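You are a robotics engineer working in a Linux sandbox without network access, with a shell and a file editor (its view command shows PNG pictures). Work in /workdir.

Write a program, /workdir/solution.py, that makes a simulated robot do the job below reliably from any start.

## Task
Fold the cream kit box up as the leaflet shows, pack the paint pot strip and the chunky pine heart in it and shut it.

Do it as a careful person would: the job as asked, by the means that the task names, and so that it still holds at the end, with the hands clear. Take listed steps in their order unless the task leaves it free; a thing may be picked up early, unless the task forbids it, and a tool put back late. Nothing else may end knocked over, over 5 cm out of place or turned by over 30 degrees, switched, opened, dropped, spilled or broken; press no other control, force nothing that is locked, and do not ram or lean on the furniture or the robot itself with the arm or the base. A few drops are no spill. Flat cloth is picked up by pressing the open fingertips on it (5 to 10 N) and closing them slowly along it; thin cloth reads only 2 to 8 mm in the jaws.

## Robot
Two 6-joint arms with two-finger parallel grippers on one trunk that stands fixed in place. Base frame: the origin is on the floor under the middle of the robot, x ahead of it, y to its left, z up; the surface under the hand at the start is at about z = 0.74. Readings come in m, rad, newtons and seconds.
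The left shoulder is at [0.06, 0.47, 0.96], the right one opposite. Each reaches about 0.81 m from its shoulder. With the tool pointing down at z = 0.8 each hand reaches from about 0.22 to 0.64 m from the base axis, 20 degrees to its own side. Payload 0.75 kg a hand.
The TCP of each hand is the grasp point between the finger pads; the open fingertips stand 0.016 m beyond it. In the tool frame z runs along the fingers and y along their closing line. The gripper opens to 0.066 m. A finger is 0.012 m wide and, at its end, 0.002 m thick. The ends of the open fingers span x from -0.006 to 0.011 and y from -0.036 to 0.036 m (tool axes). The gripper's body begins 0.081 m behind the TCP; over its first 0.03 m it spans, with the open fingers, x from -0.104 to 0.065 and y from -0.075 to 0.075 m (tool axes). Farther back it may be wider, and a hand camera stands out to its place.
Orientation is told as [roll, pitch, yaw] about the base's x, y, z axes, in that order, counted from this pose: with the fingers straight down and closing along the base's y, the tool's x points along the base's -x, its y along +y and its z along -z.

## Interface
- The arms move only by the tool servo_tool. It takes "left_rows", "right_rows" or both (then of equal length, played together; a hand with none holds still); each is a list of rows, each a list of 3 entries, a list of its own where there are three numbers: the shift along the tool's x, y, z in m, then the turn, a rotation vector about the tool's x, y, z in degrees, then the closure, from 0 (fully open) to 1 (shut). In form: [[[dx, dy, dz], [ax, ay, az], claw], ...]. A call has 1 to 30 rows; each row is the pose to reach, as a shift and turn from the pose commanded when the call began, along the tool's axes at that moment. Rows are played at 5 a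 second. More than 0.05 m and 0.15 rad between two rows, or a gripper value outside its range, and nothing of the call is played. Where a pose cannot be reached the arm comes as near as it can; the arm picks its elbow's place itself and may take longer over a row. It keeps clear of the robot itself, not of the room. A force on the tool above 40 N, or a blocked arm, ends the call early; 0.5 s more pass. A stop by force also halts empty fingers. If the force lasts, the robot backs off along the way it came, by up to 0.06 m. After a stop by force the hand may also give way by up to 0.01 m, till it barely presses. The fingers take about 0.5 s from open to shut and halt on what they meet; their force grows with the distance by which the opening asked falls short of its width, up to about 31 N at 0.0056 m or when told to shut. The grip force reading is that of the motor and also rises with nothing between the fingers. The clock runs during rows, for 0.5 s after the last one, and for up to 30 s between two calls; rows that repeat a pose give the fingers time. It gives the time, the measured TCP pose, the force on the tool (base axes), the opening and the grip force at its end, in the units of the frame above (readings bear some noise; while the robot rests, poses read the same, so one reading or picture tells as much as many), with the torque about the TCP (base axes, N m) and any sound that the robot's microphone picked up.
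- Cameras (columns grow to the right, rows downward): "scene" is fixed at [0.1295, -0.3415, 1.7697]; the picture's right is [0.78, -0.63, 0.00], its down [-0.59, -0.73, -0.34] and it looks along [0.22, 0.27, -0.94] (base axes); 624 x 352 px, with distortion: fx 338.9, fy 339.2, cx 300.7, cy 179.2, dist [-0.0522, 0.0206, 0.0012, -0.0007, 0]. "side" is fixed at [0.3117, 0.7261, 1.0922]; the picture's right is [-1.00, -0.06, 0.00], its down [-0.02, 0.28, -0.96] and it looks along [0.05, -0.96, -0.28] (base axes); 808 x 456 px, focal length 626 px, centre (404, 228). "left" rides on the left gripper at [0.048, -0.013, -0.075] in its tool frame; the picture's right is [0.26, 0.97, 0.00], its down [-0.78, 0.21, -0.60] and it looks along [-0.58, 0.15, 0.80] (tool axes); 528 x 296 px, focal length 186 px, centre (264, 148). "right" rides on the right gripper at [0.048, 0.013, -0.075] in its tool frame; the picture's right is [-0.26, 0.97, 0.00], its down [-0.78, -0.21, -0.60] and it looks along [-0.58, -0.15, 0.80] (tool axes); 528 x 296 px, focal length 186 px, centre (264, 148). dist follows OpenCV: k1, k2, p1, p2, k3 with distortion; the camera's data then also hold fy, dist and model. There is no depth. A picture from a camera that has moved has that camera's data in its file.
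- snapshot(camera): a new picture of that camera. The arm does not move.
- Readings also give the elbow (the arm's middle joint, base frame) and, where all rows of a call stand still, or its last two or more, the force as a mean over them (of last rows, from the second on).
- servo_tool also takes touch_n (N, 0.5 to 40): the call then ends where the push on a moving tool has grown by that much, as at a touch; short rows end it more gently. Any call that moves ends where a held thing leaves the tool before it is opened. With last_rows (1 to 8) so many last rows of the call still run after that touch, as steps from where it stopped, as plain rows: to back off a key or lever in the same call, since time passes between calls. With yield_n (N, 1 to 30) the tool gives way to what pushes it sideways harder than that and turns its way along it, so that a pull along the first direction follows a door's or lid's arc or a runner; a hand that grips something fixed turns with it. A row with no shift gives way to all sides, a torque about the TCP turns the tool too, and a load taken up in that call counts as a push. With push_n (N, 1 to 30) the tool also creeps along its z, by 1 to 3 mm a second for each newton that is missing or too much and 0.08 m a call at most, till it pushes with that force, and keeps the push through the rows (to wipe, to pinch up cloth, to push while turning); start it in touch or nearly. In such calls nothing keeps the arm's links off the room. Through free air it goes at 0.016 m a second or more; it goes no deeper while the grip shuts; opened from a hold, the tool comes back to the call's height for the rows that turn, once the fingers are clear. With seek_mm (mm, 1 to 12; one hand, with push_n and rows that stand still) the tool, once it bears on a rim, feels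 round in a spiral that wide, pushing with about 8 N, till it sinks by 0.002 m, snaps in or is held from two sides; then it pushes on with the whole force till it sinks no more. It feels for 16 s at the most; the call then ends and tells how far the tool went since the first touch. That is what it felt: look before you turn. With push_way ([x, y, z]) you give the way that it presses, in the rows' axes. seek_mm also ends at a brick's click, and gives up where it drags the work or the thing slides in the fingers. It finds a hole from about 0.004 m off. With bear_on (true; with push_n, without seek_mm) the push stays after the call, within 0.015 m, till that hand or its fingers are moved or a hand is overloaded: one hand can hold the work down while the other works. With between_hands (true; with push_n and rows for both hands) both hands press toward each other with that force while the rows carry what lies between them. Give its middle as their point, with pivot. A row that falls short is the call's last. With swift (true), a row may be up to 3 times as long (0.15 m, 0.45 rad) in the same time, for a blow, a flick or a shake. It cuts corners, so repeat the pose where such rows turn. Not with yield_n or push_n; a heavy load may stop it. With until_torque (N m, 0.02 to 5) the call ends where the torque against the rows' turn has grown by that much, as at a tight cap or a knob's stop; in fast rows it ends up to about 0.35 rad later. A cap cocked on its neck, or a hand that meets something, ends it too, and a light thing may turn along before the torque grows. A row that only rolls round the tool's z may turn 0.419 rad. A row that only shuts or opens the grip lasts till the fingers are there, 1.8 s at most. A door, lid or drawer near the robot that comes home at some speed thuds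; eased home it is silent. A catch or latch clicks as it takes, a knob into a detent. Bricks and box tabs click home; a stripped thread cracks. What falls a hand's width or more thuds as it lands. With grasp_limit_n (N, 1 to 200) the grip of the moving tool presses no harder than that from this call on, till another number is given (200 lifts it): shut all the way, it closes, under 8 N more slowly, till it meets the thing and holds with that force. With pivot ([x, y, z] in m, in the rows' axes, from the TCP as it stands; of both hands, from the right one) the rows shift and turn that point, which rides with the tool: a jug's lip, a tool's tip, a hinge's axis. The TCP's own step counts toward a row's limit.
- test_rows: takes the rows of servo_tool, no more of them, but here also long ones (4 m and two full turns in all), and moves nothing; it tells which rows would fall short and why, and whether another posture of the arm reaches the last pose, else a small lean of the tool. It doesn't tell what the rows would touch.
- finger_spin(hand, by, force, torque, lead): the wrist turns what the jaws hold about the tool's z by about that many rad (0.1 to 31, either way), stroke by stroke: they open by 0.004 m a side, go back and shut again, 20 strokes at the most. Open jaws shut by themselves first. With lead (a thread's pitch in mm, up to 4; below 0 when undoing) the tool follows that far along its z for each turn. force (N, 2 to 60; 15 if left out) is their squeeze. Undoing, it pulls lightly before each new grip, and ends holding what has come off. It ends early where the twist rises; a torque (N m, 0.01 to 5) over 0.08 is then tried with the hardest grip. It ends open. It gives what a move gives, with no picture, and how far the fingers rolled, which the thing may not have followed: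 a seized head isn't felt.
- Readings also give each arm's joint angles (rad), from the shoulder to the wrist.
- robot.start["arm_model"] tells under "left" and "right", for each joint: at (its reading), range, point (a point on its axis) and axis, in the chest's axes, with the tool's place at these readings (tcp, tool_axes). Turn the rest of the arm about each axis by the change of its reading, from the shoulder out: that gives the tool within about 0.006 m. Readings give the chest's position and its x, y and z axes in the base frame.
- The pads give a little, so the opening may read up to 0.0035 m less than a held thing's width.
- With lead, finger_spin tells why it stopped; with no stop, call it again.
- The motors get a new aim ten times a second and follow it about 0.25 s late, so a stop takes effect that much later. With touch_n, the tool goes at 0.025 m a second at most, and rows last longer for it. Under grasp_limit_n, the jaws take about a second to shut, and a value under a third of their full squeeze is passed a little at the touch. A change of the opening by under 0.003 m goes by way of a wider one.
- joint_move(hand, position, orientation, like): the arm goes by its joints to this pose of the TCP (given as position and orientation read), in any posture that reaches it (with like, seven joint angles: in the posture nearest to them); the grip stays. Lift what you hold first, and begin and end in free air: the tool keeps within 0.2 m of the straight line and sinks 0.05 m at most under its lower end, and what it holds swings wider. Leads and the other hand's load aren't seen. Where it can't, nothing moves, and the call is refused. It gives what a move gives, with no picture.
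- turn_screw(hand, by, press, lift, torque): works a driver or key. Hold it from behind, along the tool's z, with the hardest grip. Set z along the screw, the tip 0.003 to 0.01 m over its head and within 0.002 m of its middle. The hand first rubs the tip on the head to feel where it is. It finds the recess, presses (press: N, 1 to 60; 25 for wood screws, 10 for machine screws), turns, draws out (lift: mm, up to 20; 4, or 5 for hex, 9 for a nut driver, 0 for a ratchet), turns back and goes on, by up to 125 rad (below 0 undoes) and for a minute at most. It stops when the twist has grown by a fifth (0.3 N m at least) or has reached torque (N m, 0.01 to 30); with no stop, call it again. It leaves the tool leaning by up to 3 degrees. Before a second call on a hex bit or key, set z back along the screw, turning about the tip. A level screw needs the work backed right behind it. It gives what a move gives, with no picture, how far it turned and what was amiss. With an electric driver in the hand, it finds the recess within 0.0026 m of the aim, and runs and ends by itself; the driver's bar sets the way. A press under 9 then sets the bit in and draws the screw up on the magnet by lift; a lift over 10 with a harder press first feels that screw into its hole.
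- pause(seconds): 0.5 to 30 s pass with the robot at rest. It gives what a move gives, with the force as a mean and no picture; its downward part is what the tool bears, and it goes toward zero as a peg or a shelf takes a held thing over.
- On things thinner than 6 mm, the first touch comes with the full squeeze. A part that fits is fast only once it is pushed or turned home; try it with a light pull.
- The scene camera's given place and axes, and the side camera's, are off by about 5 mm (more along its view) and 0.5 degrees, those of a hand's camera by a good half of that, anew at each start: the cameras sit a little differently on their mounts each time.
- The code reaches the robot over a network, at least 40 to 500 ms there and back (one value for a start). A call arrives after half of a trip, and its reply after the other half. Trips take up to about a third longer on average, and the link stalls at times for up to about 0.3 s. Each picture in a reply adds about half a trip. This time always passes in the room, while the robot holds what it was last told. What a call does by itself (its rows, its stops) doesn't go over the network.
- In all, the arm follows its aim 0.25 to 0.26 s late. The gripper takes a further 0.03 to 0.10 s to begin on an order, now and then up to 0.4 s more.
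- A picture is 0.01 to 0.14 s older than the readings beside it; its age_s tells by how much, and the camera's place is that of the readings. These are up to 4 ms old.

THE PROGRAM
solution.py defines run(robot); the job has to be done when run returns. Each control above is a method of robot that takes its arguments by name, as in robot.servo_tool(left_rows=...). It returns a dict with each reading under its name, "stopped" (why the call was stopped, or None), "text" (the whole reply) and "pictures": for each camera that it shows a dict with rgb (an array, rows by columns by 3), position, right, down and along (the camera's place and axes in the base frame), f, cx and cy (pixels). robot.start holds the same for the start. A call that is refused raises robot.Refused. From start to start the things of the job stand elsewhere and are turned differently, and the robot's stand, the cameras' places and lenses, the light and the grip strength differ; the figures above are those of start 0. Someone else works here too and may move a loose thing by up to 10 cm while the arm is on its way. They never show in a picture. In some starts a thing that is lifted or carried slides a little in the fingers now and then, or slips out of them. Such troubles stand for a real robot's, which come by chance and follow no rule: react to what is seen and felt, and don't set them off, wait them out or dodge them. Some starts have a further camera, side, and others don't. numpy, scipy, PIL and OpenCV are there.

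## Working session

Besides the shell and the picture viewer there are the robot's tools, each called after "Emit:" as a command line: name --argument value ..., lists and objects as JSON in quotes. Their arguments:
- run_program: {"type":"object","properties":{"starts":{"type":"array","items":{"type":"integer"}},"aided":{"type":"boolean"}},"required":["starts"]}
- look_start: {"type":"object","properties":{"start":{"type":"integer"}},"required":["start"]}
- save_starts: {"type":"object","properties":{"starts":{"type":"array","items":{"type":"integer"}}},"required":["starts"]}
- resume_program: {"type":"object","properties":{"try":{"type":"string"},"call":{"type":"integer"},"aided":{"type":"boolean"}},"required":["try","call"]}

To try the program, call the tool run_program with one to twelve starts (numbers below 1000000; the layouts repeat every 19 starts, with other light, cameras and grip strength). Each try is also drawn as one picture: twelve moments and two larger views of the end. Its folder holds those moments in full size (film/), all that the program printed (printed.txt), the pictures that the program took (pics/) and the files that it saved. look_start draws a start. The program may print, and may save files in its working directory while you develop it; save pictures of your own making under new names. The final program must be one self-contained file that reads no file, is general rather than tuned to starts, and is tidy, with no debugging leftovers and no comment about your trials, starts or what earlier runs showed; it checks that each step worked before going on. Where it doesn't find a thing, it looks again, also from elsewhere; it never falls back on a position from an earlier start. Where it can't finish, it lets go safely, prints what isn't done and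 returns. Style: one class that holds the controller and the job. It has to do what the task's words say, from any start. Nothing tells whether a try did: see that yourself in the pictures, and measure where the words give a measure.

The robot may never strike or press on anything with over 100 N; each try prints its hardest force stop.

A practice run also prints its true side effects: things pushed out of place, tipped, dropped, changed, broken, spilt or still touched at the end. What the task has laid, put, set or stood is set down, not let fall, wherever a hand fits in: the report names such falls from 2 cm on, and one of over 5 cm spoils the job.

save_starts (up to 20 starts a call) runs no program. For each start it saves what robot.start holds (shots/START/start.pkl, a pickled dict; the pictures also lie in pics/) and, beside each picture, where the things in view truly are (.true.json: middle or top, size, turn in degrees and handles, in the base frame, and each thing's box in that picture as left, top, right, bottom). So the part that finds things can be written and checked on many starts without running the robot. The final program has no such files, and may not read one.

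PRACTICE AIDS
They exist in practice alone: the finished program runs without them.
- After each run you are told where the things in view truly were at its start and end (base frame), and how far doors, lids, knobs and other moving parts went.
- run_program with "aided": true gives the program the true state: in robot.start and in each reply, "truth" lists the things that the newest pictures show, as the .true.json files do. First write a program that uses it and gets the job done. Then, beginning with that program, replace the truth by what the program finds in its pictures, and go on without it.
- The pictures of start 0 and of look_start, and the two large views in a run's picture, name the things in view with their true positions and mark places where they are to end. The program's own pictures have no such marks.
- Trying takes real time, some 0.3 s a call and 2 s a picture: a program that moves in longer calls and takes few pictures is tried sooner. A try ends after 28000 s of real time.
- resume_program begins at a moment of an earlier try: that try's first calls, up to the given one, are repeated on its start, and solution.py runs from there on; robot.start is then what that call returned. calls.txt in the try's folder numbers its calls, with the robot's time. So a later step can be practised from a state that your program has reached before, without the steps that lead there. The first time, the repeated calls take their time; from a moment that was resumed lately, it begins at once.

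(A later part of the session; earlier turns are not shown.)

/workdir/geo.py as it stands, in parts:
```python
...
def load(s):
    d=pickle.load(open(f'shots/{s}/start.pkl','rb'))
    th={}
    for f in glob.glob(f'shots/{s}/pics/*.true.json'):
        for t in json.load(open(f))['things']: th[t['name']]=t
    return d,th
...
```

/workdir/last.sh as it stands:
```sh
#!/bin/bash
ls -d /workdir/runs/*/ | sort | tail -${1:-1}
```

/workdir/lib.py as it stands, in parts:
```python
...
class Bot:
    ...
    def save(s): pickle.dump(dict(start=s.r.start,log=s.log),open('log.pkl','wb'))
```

Emit:
run_program --starts '[3,13,17,10]' --aided true

```text
start 3: the program ran to its end; ended at 60 s after 37 calls; force stops 0; side effects: none; picture: runs/021_start3/film.png
truly, at the start (base frame, m): cream kit box middle [0.311, -0.225, 0.741], turned 156.0 degrees; paint pot strip middle [0.315, 0.099, 0.752], turned -149.0 degrees; cream kit box inside top [0.31, -0.227, 0.742], turned 156.0 degrees; chunky pine heart middle [0.576, -0.069, 0.75], turned -84.0 degrees; cream kit box back wall middle [0.267, -0.323, 0.741], turned to -0.0 degrees (shut 90.0, open 0.0); cream kit box left back ear middle [0.361, -0.364, 0.741], turned to 0.0 degrees (shut 90.0, open 0.0); cream kit box right front ear middle [0.26, -0.086, 0.741], turned to -0.0 degrees (shut 90.0, open 0.0); cream kit box left side middle [0.404, -0.267, 0.741], turned to -0.0 degrees (shut 90.0, open 0.0); cream kit box inner wall middle [0.377, -0.075, 0.741], turned to -0.0 degrees (shut 90.0, open 0.0); cream kit box lid middle [0.226, -0.417, 0.741], turned to 0.0 degrees (shut 90.0, open 0.0); cream kit box left lid wing middle [0.309, -0.458, 0.741], turned to 0.0 degrees (shut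 90.0, open 0.0); cream kit box wall top middle [0.366, -0.101, 0.741], turned to -0.0 degrees (shut 90.0, open 0.0); cream kit box front wall middle [0.354, -0.127, 0.741], turned to -0.0 degrees (shut 90.0, open 0.0); cream kit box right side middle [0.217, -0.184, 0.741], turned to -0.0 degrees (shut 90.0, open 0.0); cream kit box left front ear middle [0.448, -0.169, 0.741], turned to -0.0 degrees (shut 90.0, open 0.0); cream kit box lid flap middle [0.186, -0.507, 0.741], turned to 0.0 degrees (shut 90.0, open 0.0)
truly, at the end (base frame, m): cream kit box middle [0.311, -0.225, 0.741], turned 156.0 degrees; paint pot strip middle [0.315, 0.099, 0.752], turned -149.0 degrees; cream kit box inside top [0.31, -0.227, 0.742], turned 156.0 degrees; chunky pine heart middle [0.576, -0.069, 0.75], turned -84.0 degrees; cream kit box back wall middle [0.267, -0.323, 0.741], turned to -0.0 degrees (shut 90.0, open 0.0); cream kit box left back ear middle [0.361, -0.364, 0.741], turned to 0.0 degrees (shut 90.0, open 0.0); cream kit box lid middle [0.226, -0.417, 0.741], turned to 0.0 degrees (shut 90.0, open 0.0); cream kit box left lid wing middle [0.309, -0.458, 0.741], turned to 0.0 degrees (shut 90.0, open 0.0); cream kit box left side middle [0.404, -0.267, 0.741], turned to -0.0 degrees (shut 90.0, open 0.0); cream kit box right back ear middle [0.174, -0.281, 0.741], turned to 0.0 degrees (shut 90.0, open 0.0); cream kit box lid flap middle [0.186, -0.507, 0.741], turned to 0.0 degrees (shut 90.0, open 0.0); cream kit box right side middle [0.217, -0.184, 0.741], turned to -0.0 degrees (shut 90.0, open 0.0); cream kit box front wall middle [0.354, -0.127, 0.741], turned to -0.0 degrees (shut 90.0, open 0.0); cream kit box left front ear middle [0.448, -0.169,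 0.741], turned to -0.0 degrees (shut 90.0, open 0.0); cream kit box wall top middle [0.366, -0.101, 0.741], turned to -0.0 degrees (shut 90.0, open 0.0); cream kit box right front ear middle [0.26, -0.086, 0.741], turned to -0.0 degrees (shut 90.0, open 0.0)
truly, parts that move: cream kit box back wall turns from 90 (shut) to 0 (open) degrees: -0 at the start, -0 to -0 on the way, -0 at the end; cream kit box left back ear turns from 90 (shut) to 0 (open) degrees: 0 at the start, 0 to 0 on the way, 0 at the end; cream kit box right front ear turns from 90 (shut) to 0 (open) degrees: -0 at the start, -0 to -0 on the way, -0 at the end; cream kit box left side turns from 90 (shut) to 0 (open) degrees: -0 at the start, -0 to -0 on the way, -0 at the end; cream kit box inner wall turns from 90 (shut) to 0 (open) degrees: -0 at the start, -0 to -0 on the way, -0 at the end; cream kit box lid turns from 90 (shut) to 0 (open) degrees: 0 at the start, 0 to 0 on the way, 0 at the end; cream kit box left lid wing turns from 90 (shut) to 0 (open) degrees: 0 at the start, 0 to 0 on the way, 0 at the end; cream kit box wall top turns from 90 (shut) to 0 (open) degrees: -0 at the start, -0 to -0 on the way, -0 at the end

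start 13: the program ran to its end; ended at 55 s after 37 calls; force stops 0; side effects: none; picture: runs/021_start13/film.png
truly, at the start (base frame, m): cream kit box middle [0.297, -0.171, 0.741], turned -164.0 degrees; paint pot strip middle [0.331, 0.137, 0.752], turned -127.0 degrees; cream kit box inside top [0.297, -0.172, 0.742], turned -164.0 degrees; chunky pine heart middle [0.49, 0.011, 0.75], turned -56.0 degrees; cream kit box left front ear middle [0.367, -0.04, 0.741], turned to -0.0 degrees (shut 90.0, open 0.0); cream kit box inner wall middle [0.253, -0.012, 0.741], turned to -0.0 degrees (shut 90.0, open 0.0); cream kit box wall top middle [0.261, -0.039, 0.741], turned to -0.0 degrees (shut 90.0, open 0.0); cream kit box back wall middle [0.326, -0.274, 0.741], turned to -0.0 degrees (shut 90.0, open 0.0); cream kit box left side middle [0.396, -0.143, 0.741], turned to -0.0 degrees (shut 90.0, open 0.0); cream kit box left back ear middle [0.424, -0.246, 0.741], turned to 0.0 degrees (shut 90.0, open 0.0); cream kit box front wall middle [0.268, -0.068, 0.741], turned to -0.0 degrees (shut 90.0, open 0.0); kit box leaflet middle [0.584, -0.302, 0.873], turned -88.0 degrees; cream kit box right side middle [0.198, -0.198, 0.741], turned to -0.0 degrees (shut 90.0, open 0.0); cream kit box right back ear middle [0.227, -0.301, 0.741], turned to 0.0 degrees (shut 90.0, open 0.0); cream kit box lid middle [0.353, -0.372, 0.741], turned to 0.0 degrees (shut 90.0, open 0.0); cream kit box left lid wing middle [0.443, -0.351, 0.741], turned to 0.0 degrees (shut 90.0, open 0.0)
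truly, at the end (base frame, m): cream kit box middle [0.297, -0.171, 0.741], turned -164.0 degrees; paint pot strip middle [0.331, 0.137, 0.752], turned -127.0 degrees; cream kit box inside top [0.297, -0.172, 0.742], turned -164.0 degrees; chunky pine heart middle [0.49, 0.011, 0.75], turned -56.0 degrees; cream kit box lid middle [0.353, -0.372, 0.741], turned to 0.0 degrees (shut 90.0, open 0.0); cream kit box right lid wing middle [0.265, -0.401, 0.741], turned to 0.0 degrees (shut 90.0, open 0.0); cream kit box back wall middle [0.326, -0.274, 0.741], turned to -0.0 degrees (shut 90.0, open 0.0); cream kit box right back ear middle [0.227, -0.301, 0.741], turned to 0.0 degrees (shut 90.0, open 0.0); cream kit box lid flap middle [0.379, -0.467, 0.741], turned to 0.0 degrees (shut 90.0, open 0.0); cream kit box left lid wing middle [0.443, -0.351, 0.741], turned to 0.0 degrees (shut 90.0, open 0.0); cream kit box left back ear middle [0.424, -0.246, 0.741], turned to 0.0 degrees (shut 90.0, open 0.0); blue sock middle [0.549, 0.34, 0.744], its own corners (two of the hem, then the upper outer ends) [[0.408, 0.378, 0.745], [0.541, 0.275, 0.745], [0.701, 0.347, 0.746], [0.674, 0.398, 0.747]], the middle of its top edge [0.521, 0.345, 0.741], 100% lying open; cream kit box right side middle [0.198, -0.198, 0.741], turned to -0.0 degrees (shut 90.0, open 0.0); art brush middle [0.832, 0.352, 0.866], turned 160.0 degrees; art brush middle [0.833, 0.334, 0.866], turned -152.0 degrees; art brush middle [0.839, 0.361, 0.866], turned 128.0 degrees
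truly, parts that move: cream kit box left front ear turns from 90 (shut) to 0 (open) degrees: -0 at the start, -0 to -0 on the way, -0 at the end; cream kit box inner wall turns from 90 (shut) to 0 (open) degrees: -0 at the start, -0 to -0 on the way, -0 at the end; cream kit box wall top turns from 90 (shut) to 0 (open) degrees: -0 at the start, -0 to -0 on the way, -0 at the end; cream kit box back wall turns from 90 (shut) to 0 (open) degrees: -0 at the start, -0 to -0 on the way, -0 at the end; cream kit box left side turns from 90 (shut) to 0 (open) degrees: -0 at the start, -0 to -0 on the way, -0 at the end; cream kit box left back ear turns from 90 (shut) to 0 (open) degrees: 0 at the start, 0 to 0 on the way, 0 at the end; cream kit box front wall turns from 90 (shut) to 0 (open) degrees: -0 at the start, -0 to -0 on the way, -0 at the end; cream kit box right side turns from 90 (shut) to 0 (open) degrees: -0 at the start, -0 to -0 on the way, -0 at the end

start 17: the program ran to its end; ended at 62 s after 37 calls; force stops 0; side effects: none; picture: runs/021_start17/film.png
truly, at the start (base frame, m): cream kit box middle [0.37, -0.332, 0.741], turned -166.0 degrees; paint pot strip middle [0.339, 0.101, 0.752], turned -161.0 degrees; cream kit box inside top [0.37, -0.334, 0.742], turned -166.0 degrees; chunky pine heart middle [0.369, 0.026, 0.75], turned 178.0 degrees; cream kit box inner wall middle [0.331, -0.172, 0.741], turned to -0.0 degrees (shut 90.0, open 0.0); cream kit box back wall middle [0.395, -0.436, 0.741], turned to -0.0 degrees (shut 90.0, open 0.0); cream kit box wall top middle [0.337, -0.2, 0.741], turned to -0.0 degrees (shut 90.0, open 0.0); cream kit box right back ear middle [0.295, -0.46, 0.741], turned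 to 0.0 degrees (shut 90.0, open 0.0); cream kit box left back ear middle [0.494, -0.411, 0.741], turned to 0.0 degrees (shut 90.0, open 0.0); cream kit box front wall middle [0.344, -0.228, 0.741], turned to -0.0 degrees (shut 90.0, open 0.0); cream kit box lid middle [0.419, -0.536, 0.741], turned to 0.0 degrees (shut 90.0, open 0.0); cream kit box right side middle [0.27, -0.357, 0.741], turned to -0.0 degrees (shut 90.0, open 0.0); cream kit box left side middle [0.469, -0.308, 0.741], turned to -0.0 degrees (shut 90.0, open 0.0); cream kit box right lid wing middle [0.33, -0.561, 0.741], turned to 0.0 degrees (shut 90.0, open 0.0); cream kit box right front ear middle [0.245, -0.253, 0.741], turned to -0.0 degrees (shut 90.0, open 0.0); cream kit box left front ear middle [0.444, -0.204, 0.741], turned to -0.0 degrees (shut 90.0, open 0.0)
truly, at the end (base frame, m): cream kit box middle [0.37, -0.332, 0.741], turned -166.0 degrees; paint pot strip middle [0.339, 0.101, 0.752], turned -161.0 degrees; cream kit box inside top [0.37, -0.334, 0.742], turned -166.0 degrees; chunky pine heart middle [0.369, 0.026, 0.75], turned 178.0 degrees; cream kit box right side middle [0.27, -0.357, 0.741], turned to -0.0 degrees (shut 90.0, open 0.0); cream kit box right back ear middle [0.295, -0.46, 0.741], turned to 0.0 degrees (shut 90.0, open 0.0); cream kit box right front ear middle [0.245, -0.253, 0.741], turned to -0.0 degrees (shut 90.0, open 0.0); cream kit box back wall middle [0.395, -0.436, 0.741], turned to -0.0 degrees (shut 90.0, open 0.0); cream kit box front wall middle [0.344, -0.228, 0.741], turned to -0.0 degrees (shut 90.0, open 0.0); cream kit box wall top middle [0.337, -0.2, 0.741], turned to -0.0 degrees (shut 90.0, open 0.0); cream kit box left side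 middle [0.469, -0.308, 0.741], turned to -0.0 degrees (shut 90.0, open 0.0); cream kit box inner wall middle [0.331, -0.172, 0.741], turned to -0.0 degrees (shut 90.0, open 0.0); cream kit box left back ear middle [0.494, -0.411, 0.741], turned to 0.0 degrees (shut 90.0, open 0.0); cream kit box right lid wing middle [0.33, -0.561, 0.741], turned to 0.0 degrees (shut 90.0, open 0.0); cream kit box left front ear middle [0.444, -0.204, 0.741], turned to -0.0 degrees (shut 90.0, open 0.0); cream kit box lid middle [0.419, -0.536, 0.741], turned to 0.0 degrees (shut 90.0, open 0.0)
truly, parts that move: cream kit box inner wall turns from 90 (shut) to 0 (open) degrees: -0 at the start, -0 to -0 on the way, -0 at the end; cream kit box back wall turns from 90 (shut) to 0 (open) degrees: -0 at the start, -0 to -0 on the way, -0 at the end; cream kit box wall top turns from 90 (shut) to 0 (open) degrees: -0 at the start, -0 to -0 on the way, -0 at the end; cream kit box right back ear turns from 90 (shut) to 0 (open) degrees: 0 at the start, 0 to 0 on the way, 0 at the end; cream kit box left back ear turns from 90 (shut) to 0 (open) degrees: 0 at the start, 0 to 0 on the way, 0 at the end; cream kit box front wall turns from 90 (shut) to 0 (open) degrees: -0 at the start, -0 to -0 on the way, -0 at the end; cream kit box lid turns from 90 (shut) to 0 (open) degrees: 0 at the start, 0 to 0 on the way, 0 at the end; cream kit box right side turns from 90 (shut) to 0 (open) degrees: -0 at the start, -0 to -0 on the way, -0 at the end

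start 10: the program ran to its end; ended at 56 s after 37 calls; force stops 0; side effects: none; picture: runs/021_start10/film.png
truly, at the start (base frame, m): cream kit box middle [0.382, -0.011, 0.741], turned -172.0 degrees; paint pot strip middle [0.355, 0.302, 0.752], turned -99.0 degrees; cream kit box inside top [0.382, -0.012, 0.742], turned -172.0 degrees; chunky pine heart middle [0.459, 0.251, 0.75], turned 147.0 degrees; cream kit box right side middle [0.28, -0.025, 0.741], turned to -0.0 degrees (shut 90.0, open 0.0); cream kit box back wall middle [0.396, -0.117, 0.741], turned to -0.0 degrees (shut 90.0, open 0.0); cream kit box right back ear middle [0.295, -0.13, 0.741], turned to 0.0 degrees (shut 90.0, open 0.0); cream kit box front wall middle [0.367, 0.095, 0.741], turned to -0.0 degrees (shut 90.0, open 0.0); cream kit box inner wall middle [0.359, 0.152, 0.741], turned to -0.0 degrees (shut 90.0, open 0.0); cream kit box right front ear middle [0.266, 0.081, 0.741], turned to -0.0 degrees (shut 90.0, open 0.0); cream kit box left side middle [0.484, 0.003, 0.741], turned to -0.0 degrees (shut 90.0, open 0.0); cream kit box wall top middle [0.363, 0.124, 0.741], turned to -0.0 degrees (shut 90.0, open 0.0); cream kit box left back ear middle [0.498, -0.102, 0.741], turned to 0.0 degrees (shut 90.0, open 0.0); cream kit box left front ear middle [0.469, 0.109, 0.741], turned to -0.0 degrees (shut 90.0, open 0.0); cream kit box lid middle [0.41, -0.218, 0.741], turned to 0.0 degrees (shut 90.0, open 0.0); blue sock middle [0.549, 0.345, 0.744], its own corners (two of the hem, then the upper outer ends) [[0.408, 0.382, 0.745], [0.541, 0.279, 0.745], [0.701, 0.352, 0.746], [0.674, 0.402, 0.747]], the middle of its top edge [0.521, 0.35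, 0.741], 100% lying open
truly, at the end (base frame, m): cream kit box middle [0.382, -0.011, 0.741], turned -172.0 degrees; paint pot strip middle [0.355, 0.302, 0.752], turned -99.0 degrees; cream kit box inside top [0.382, -0.012, 0.742], turned -172.0 degrees; chunky pine heart middle [0.459, 0.251, 0.75], turned 147.0 degrees; cream kit box right lid wing middle [0.319, -0.235, 0.741], turned to 0.0 degrees (shut 90.0, open 0.0); cream kit box lid flap middle [0.424, -0.316, 0.741], turned to 0.0 degrees (shut 90.0, open 0.0); cream kit box lid middle [0.41, -0.218, 0.741], turned to 0.0 degrees (shut 90.0, open 0.0); cream kit box inner wall middle [0.359, 0.152, 0.741], turned to -0.0 degrees (shut 90.0, open 0.0); cream kit box right back ear middle [0.295, -0.13, 0.741], turned to 0.0 degrees (shut 90.0, open 0.0); cream kit box wall top middle [0.363, 0.124, 0.741], turned to -0.0 degrees (shut 90.0, open 0.0); cream kit box left lid wing middle [0.503, -0.209, 0.741], turned to 0.0 degrees (shut 90.0, open 0.0); blue sock middle [0.549, 0.345, 0.744], its own corners (two of the hem, then the upper outer ends) [[0.408, 0.382, 0.745], [0.541, 0.279, 0.745], [0.701, 0.352, 0.746], [0.674, 0.402, 0.747]], the middle of its top edge [0.521, 0.35, 0.741], 100% lying open; cream kit box back wall middle [0.396, -0.117, 0.741], turned to -0.0 degrees (shut 90.0, open 0.0); blue sock middle [0.549, 0.44, 0.744], its own corners (two of the hem, then the upper outer ends) [[0.408, 0.477, 0.745], [0.541, 0.374, 0.745], [0.701, 0.447, 0.746], [0.674, 0.497, 0.747]], the middle of its top edge [0.521, 0.445, 0.741], 100% lying open; cream kit box front wall middle [0.367, 0.095, 0.741], turned to -0.0 degrees (shut 90.0, open 0.0); cream kit box right front ear middle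 [0.266, 0.081, 0.741], turned to -0.0 degrees (shut 90.0, open 0.0)
truly, parts that move: cream kit box right side turns from 90 (shut) to 0 (open) degrees: -0 at the start, -0 to -0 on the way, -0 at the end; cream kit box back wall turns from 90 (shut) to 0 (open) degrees: -0 at the start, -0 to -0 on the way, -0 at the end; cream kit box right back ear turns from 90 (shut) to 0 (open) degrees: 0 at the start, 0 to 0 on the way, 0 at the end; cream kit box front wall turns from 90 (shut) to 0 (open) degrees: -0 at the start, -0 to -0 on the way, -0 at the end; cream kit box inner wall turns from 90 (shut) to 0 (open) degrees: -0 at the start, -0 to -0 on the way, -0 at the end; cream kit box right front ear turns from 90 (shut) to 0 (open) degrees: -0 at the start, -0 to -0 on the way, -0 at the end; cream kit box left side turns from 90 (shut) to 0 (open) degrees: -0 at the start, -0 to -0 on the way, -0 at the end; cream kit box wall top turns from 90 (shut) to 0 (open) degrees: -0 at the start, -0 to -0 on the way, -0 at the end
```

```bash
cd /workdir && for d in $(./last.sh 4); do echo $d; cat $d/log.txt; done; python3 - <<'E'
import pickle,glob,numpy as np
from PIL import Image
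rows=[]
for d in sorted(glob.glob('runs/*/'))[-4:]:
    L=pickle.load(open(d+'log.pkl','rb'))['log']
    import cv2
    rows.append(np.hstack([cv2.resize(e['pic']['rgb'],(528,296)) for e in L[:3]]))
Image.fromarray(np.vstack(rows)).save('v/a.png')
E
```

```text
/workdir/runs/021_start10/
/workdir/runs/021_start13/
[21 26.3] short left [ 0.307 -0.035  0.917] 0.0168 [ 57.  59.  21.  18. 110.  63.]
[23 28.6] short left [ 0.294 -0.034  0.895] 0.0056 [ 59.  69.   3.  16. 118.  59.]
[25 31.6] short left [0.363 0.016 0.889] 0.032 [ 61.  69.   3. -14. 123. -11.]
[27 33.6] short left [0.4   0.062 0.909] 0.0135 [ 58.  69.   3. -22. 125. -64.]
[29 36.2] short left [0.424 0.02  0.885] 0.023 [ 50.  69.   3.   3. 114. -93.]
[31 41.1] short left [ 0.254 -0.018  0.952] 0.0437 [ 53.  69.   3.  56. 125.  36.]
[33 45.6] short left [ 0.256 -0.025  0.905] 0.0122 [ 62.  69.   3.  19. 125. 101.]
[35 48.1] short left [ 0.32  -0.003  0.897] 0.0466 [ 61.  69.   3.  -0. 125. 124.]
/workdir/runs/021_start17/
[21 33.6] short left [ 0.307 -0.035  0.917] 0.0167 [ 57.  59.  21.  17. 110.  63.]
[23 36.4] short left [ 0.294 -0.038  0.894] 0.0101 [ 60.  61.  21.  15. 109.  57.]
/workdir/runs/021_start3/
[21 32.2] short left [ 0.307 -0.035  0.917] 0.0163 [ 57.  59.  21.  17. 110.  63.]
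[23 34.7] short left [ 0.294 -0.038  0.892] 0.0096 [ 60.  61.  21.  15. 108.  56.]cat: /workdir/runs/021_start10//log.txt: No such file or directory
```

View /workdir/v/a.png

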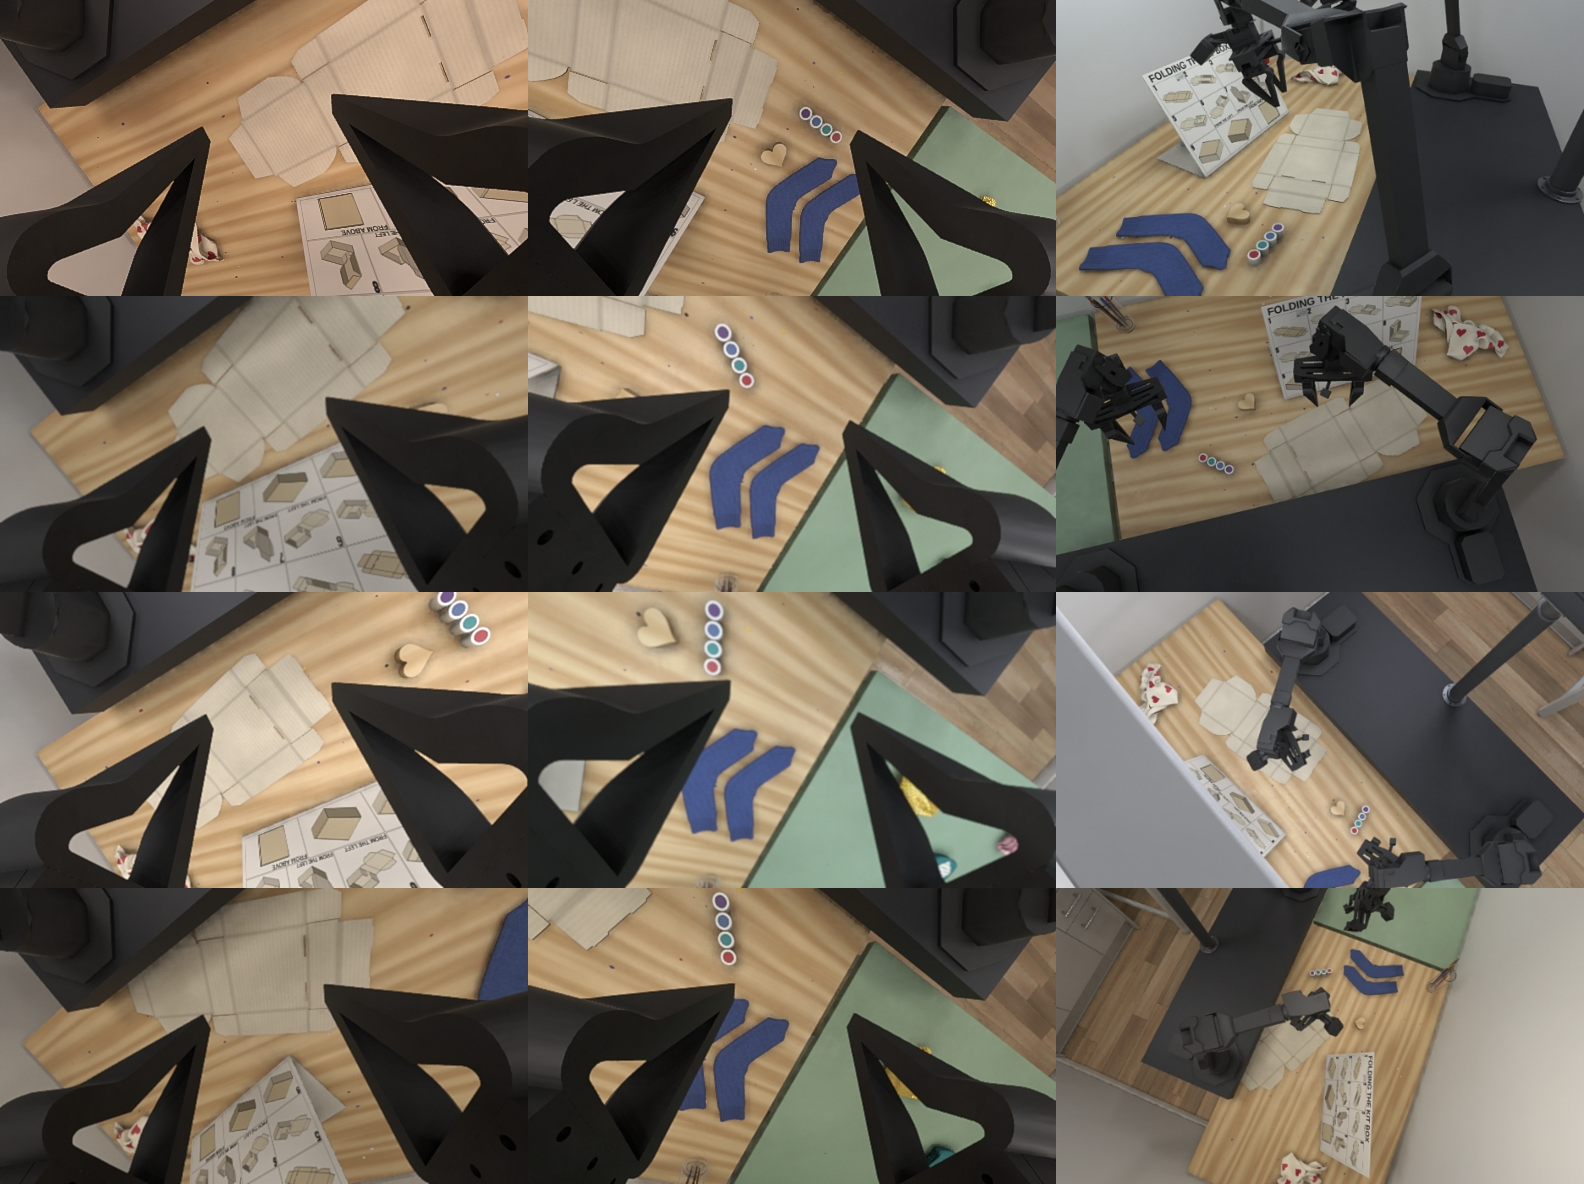

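```bash
cd /workdir && ls && cat core.py
```

```text
__pycache__
core.py
dev.py
exp_pinch.py
fold.py
geo.py
last.sh
lib.py
mont.py
pics
runs
shots
show.sh
solution.py
start0
t.py
t2.py
t3.py
t4.py
v
vis.py
import numpy as np
from scipy.spatial.transform import Rotation

HANDS = ("left", "right")
JOINTS = [0, 1, 3, 4, 5, 6]
DOWN = np.diag([-1.0, 1.0, -1.0])
TIP = np.array([0.003, 0, 0.016])
GAP = 0.066
PLAY = np.radians([0.14, 0.8, 0.48, 0.1, 0.22, 0.2])
SAG = np.radians(0.128)
GIVE = np.radians([0.85, 0.25, 0.22, 0.6, 0.4, 1.2])


def unit(v):
    v = np.asarray(v, float)
    return v / np.linalg.norm(v)


def turn(w):
    """Rotation matrix of a rotation vector."""
    a = np.sqrt(w[0] ** 2 + w[1] ** 2 + w[2] ** 2)
    if a < 1e-12:
        return np.eye(3)
    k = np.array([[0, -w[2], w[1]], [w[2], 0, -w[0]], [-w[1], w[0], 0]]) / a
    return np.eye(3) + np.sin(a) * k + (1 - np.cos(a)) * k @ k


def about(axis, degrees):
    return turn(unit(axis) * np.radians(degrees))


def rotvec(R):
    return Rotation.from_matrix(R).as_rotvec()


class Core:
    def __init__(self, robot):
        self.robot = robot
        self.now = {k: v for k, v in robot.start.items() if k != "pictures"}
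        self.arm = {}
        chest = np.array(robot.start["chest position"])
        for hand in HANDS:
            m = robot.start["arm_model"][hand]
            self.arm[hand] = dict(
                at=np.array(m["at"])[JOINTS], range=np.array(m["range"])[JOINTS],
                point=np.array(m["point"])[JOINTS] + chest, axis=[unit(m["axis"][j]) for j in JOINTS],
                tcp=np.array(m["tcp"]) + chest, axes=Rotation.from_matrix(np.array(m["tool_axes"]).T).as_matrix())
        self.error = {h: np.zeros(15) for h in HANDS}
        self.aim = {h: self.arm[h]["at"].copy() for h in HANDS}
        self.lead = {h: np.zeros(6) for h in HANDS}
        self.sent = {h: self.reading(h) for h in HANDS}
        self.claw = {h: 0.0 for h in HANDS}
        self.load = {h: np.zeros(6) for h in HANDS}
        self.bent = {h: self.aim[h].copy() for h in HANDS}

    def chain(self, hand, q):
        arm = self.arm[hand]
        R, t, points, axes = np.eye(3), np.zeros(3), [], []
        for point, axis, angle in zip(arm["point"], arm["axis"], q - arm["at"]):
            points.append(R @ point + t)
            axes.append(R @ axis)
            R = R @ turn(axis * angle)
            t = points[-1] - R @ point
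        return R @ arm["tcp"] + t, R @ arm["axes"], np.array(points), np.array(axes)

    def inverse(self, hand, p, R, q):
        low, high = self.arm[hand]["range"].T
        for _ in range(40):
            at, facing, points, axes = self.chain(hand, q)
            miss = np.r_[p - at, 0.2 * rotvec(R @ facing.T)]
            if np.linalg.norm(miss) < 2e-5:
                break
            J = np.hstack([np.cross(axes, at - points), 0.2 * axes]).T
            step = np.linalg.solve(J.T @ J + 2e-5 * np.eye(6), J.T @ miss)
            q = np.clip(q + step * min(1, 0.3 / np.abs(step).max()), low + 0.02, high - 0.02)
        return q, np.linalg.norm(miss)

    def sag(self, hand, q):
        """How far the arm's own weight bends each joint."""
        p, R, points, axes = self.chain(hand, q)
        loads = [(1, 0.8, 0.3 * points[1] + 0.7 * points[2]), (2, 0.35, (points[2] + points[3]) / 2),
                 (3, 0.4, (points[3] + points[4]) / 2), (5, 0.67, p - 0.118 * R[:, 2])]
        return SAG * np.array([sum(np.cross(at - points[i], [0, 0, -9.81 * kg]) @ axes[i] for link, kg, at in loads if link >= i)
                               for i in range(6)])

    def reading(self, hand):
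        return (np.array(self.now[hand + "_position"]),
                Rotation.from_euler("xyz", self.now[hand + "_orientation"]).as_matrix() @ DOWN)

    def joints(self, hand):
        return self.inverse(hand, *self.reading(hand), np.array(self.now[hand + "_joint angles"])[JOINTS])[0]

    def tip(self, hand, q=None):
        p, R = self.chain(hand, (self.joints(hand) if q is None else q) + self.error[hand][:6])[:2]
        return p + R @ TIP + self.error[hand][6:9], R

    def solve(self, hand, p, R, q=None):
        offset = self.error[hand][:6]
        q, miss = self.inverse(hand, p - R @ TIP - self.error[hand][6:9], R, (self.aim[hand] if q is None else q) + offset)
        return q - offset, miss

    def route(self, hand, ways, step=0.03, swing=0.1, pace=0.34):
        """Joint rows along straight legs through (place, axes, closure, wrench); None keeps what is."""
        q, claw, load = self.aim[hand], self.claw[hand], self.load[hand]
        p, R = self.tip(hand, q)
        rows = []
        for way in ways:
            p1, R1, claw1, load1 = [a if a is not None else b for a, b in zip((*way, None, None, None), (p, R, claw, load))]
            w = rotvec(R.T @ R1)
            n = int(max(np.linalg.norm(p1 - p) / step, np.linalg.norm(w) / swing, abs(claw1 - claw) / pace,
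                        np.linalg.norm(load1 - load) / 8) + 0.999) or 1
            for t in np.arange(1, n + 1) / n:
                q, miss = self.solve(hand, p + (p1 - p) * t, R @ turn(w * t), q)
                if miss > 0.002:
                    self.note("short", hand, np.round(p + (p1 - p) * t, 3), round(miss, 4), np.round(np.degrees(q)))
                rows.append((q, claw + (claw1 - claw) * t, load + (load1 - load) * t))
            p, R, claw, load = np.array(p1), R1, claw1, load1
        if claw != self.claw[hand] and len(rows) > 1:
            claws = [self.claw[hand]] + [row[1] for row in rows]
            rows = [(q, claw, load) for (q, _, load), claw in zip(rows + rows[-1:], claws)]
        return rows

    def command(self, hand, q, claw, load):
        """The pose to ask for, so that the soft arm gets to q and pushes with the wrench load."""
        p, R, points, axes = self.chain(hand, q)
        bent = q + GIVE * (np.hstack([np.cross(axes, p + R @ TIP - points), axes]) @ load)
        self.lead[hand] = np.clip(self.lead[hand] + 4 * (bent - self.bent[hand]), -PLAY, PLAY)
        self.aim[hand], self.bent[hand], self.claw[hand], self.load[hand] = q, bent, claw, load
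        return self.chain(hand, bent + self.lead[hand] - self.sag(hand, q))[:2]

    def play(self, routes, **options):
        """Plays the routes of one or both hands together; tells whether they ran to their end."""
        last = {hand: (*self.sent[hand], self.claw[hand]) for hand in routes}
        steps = []
        for i in range(max(len(rows) for rows in routes.values())):
            new = {}
            for hand, rows in routes.items():
                row = rows[min(i, len(rows) - 1)]
                new[hand] = (*self.command(hand, *row), row[1])
            spins = {hand: rotvec(last[hand][1].T @ new[hand][1]) for hand in routes}
            parts = int(max(max(np.linalg.norm(new[h][0] - last[h][0]) / 0.049, np.linalg.norm(spins[h]) / 0.148) for h in routes)) + 1
            for t in np.arange(1, parts + 1) / parts:
                steps.append({h: (p + t * (new[h][0] - p), R @ turn(t * spins[h]), claw + t * (new[h][2] - claw)) for h, (p, R, claw) in last.items()})
            last = new
        for first in range(0, len(steps), 30):
            call = {}
            for hand in routes:
                p0, R0 = self.sent[hand]
                poses = [step[hand] for step in steps[first:first + 30]]
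                call[hand + "_rows"] = [[(R0.T @ (p - p0)).tolist(), np.degrees(rotvec(R0.T @ R)).tolist(), float(np.clip(claw, 0, 1))]
                                        for p, R, claw in poses]
                self.sent[hand] = poses[-1][:2]
            reply = self.call("servo_tool", **call, **options)
            if any("out of reach" in key for key in reply):
                for hand in routes:
                    self.jump(hand, self.joints(hand))
                return False
            if reply["stopped"]:
                for hand in routes:
                    self.rest(hand, self.reading(hand), self.joints(hand))
                return False
        return True

    def rest(self, hand, pose, q):
        self.sent[hand], self.aim[hand], self.bent[hand] = pose, q, q
        self.lead[hand], self.load[hand] = np.zeros(6), np.zeros(6)

    def call(self, name, **arguments):
        reply = getattr(self.robot, name)(**arguments)
        self.now.update(reply)
        return reply

    def move(self, hand, *ways, step=0.03, swing=0.1, pace=0.34, **options):
        return self.play({hand: self.route(hand, ways, step, swing, pace)}, **options)

    def jump(self, hand, q):
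        p, R = self.chain(hand, q - self.sag(hand, q))[:2]
        self.call("joint_move", hand=hand, position=p.tolist(), orientation=Rotation.from_matrix(R @ DOWN).as_euler("xyz").tolist(),
                  like=np.insert(q, 2, 0).tolist())
        self.rest(hand, (p, R), q)

    def note(self, *a):
        pass
```

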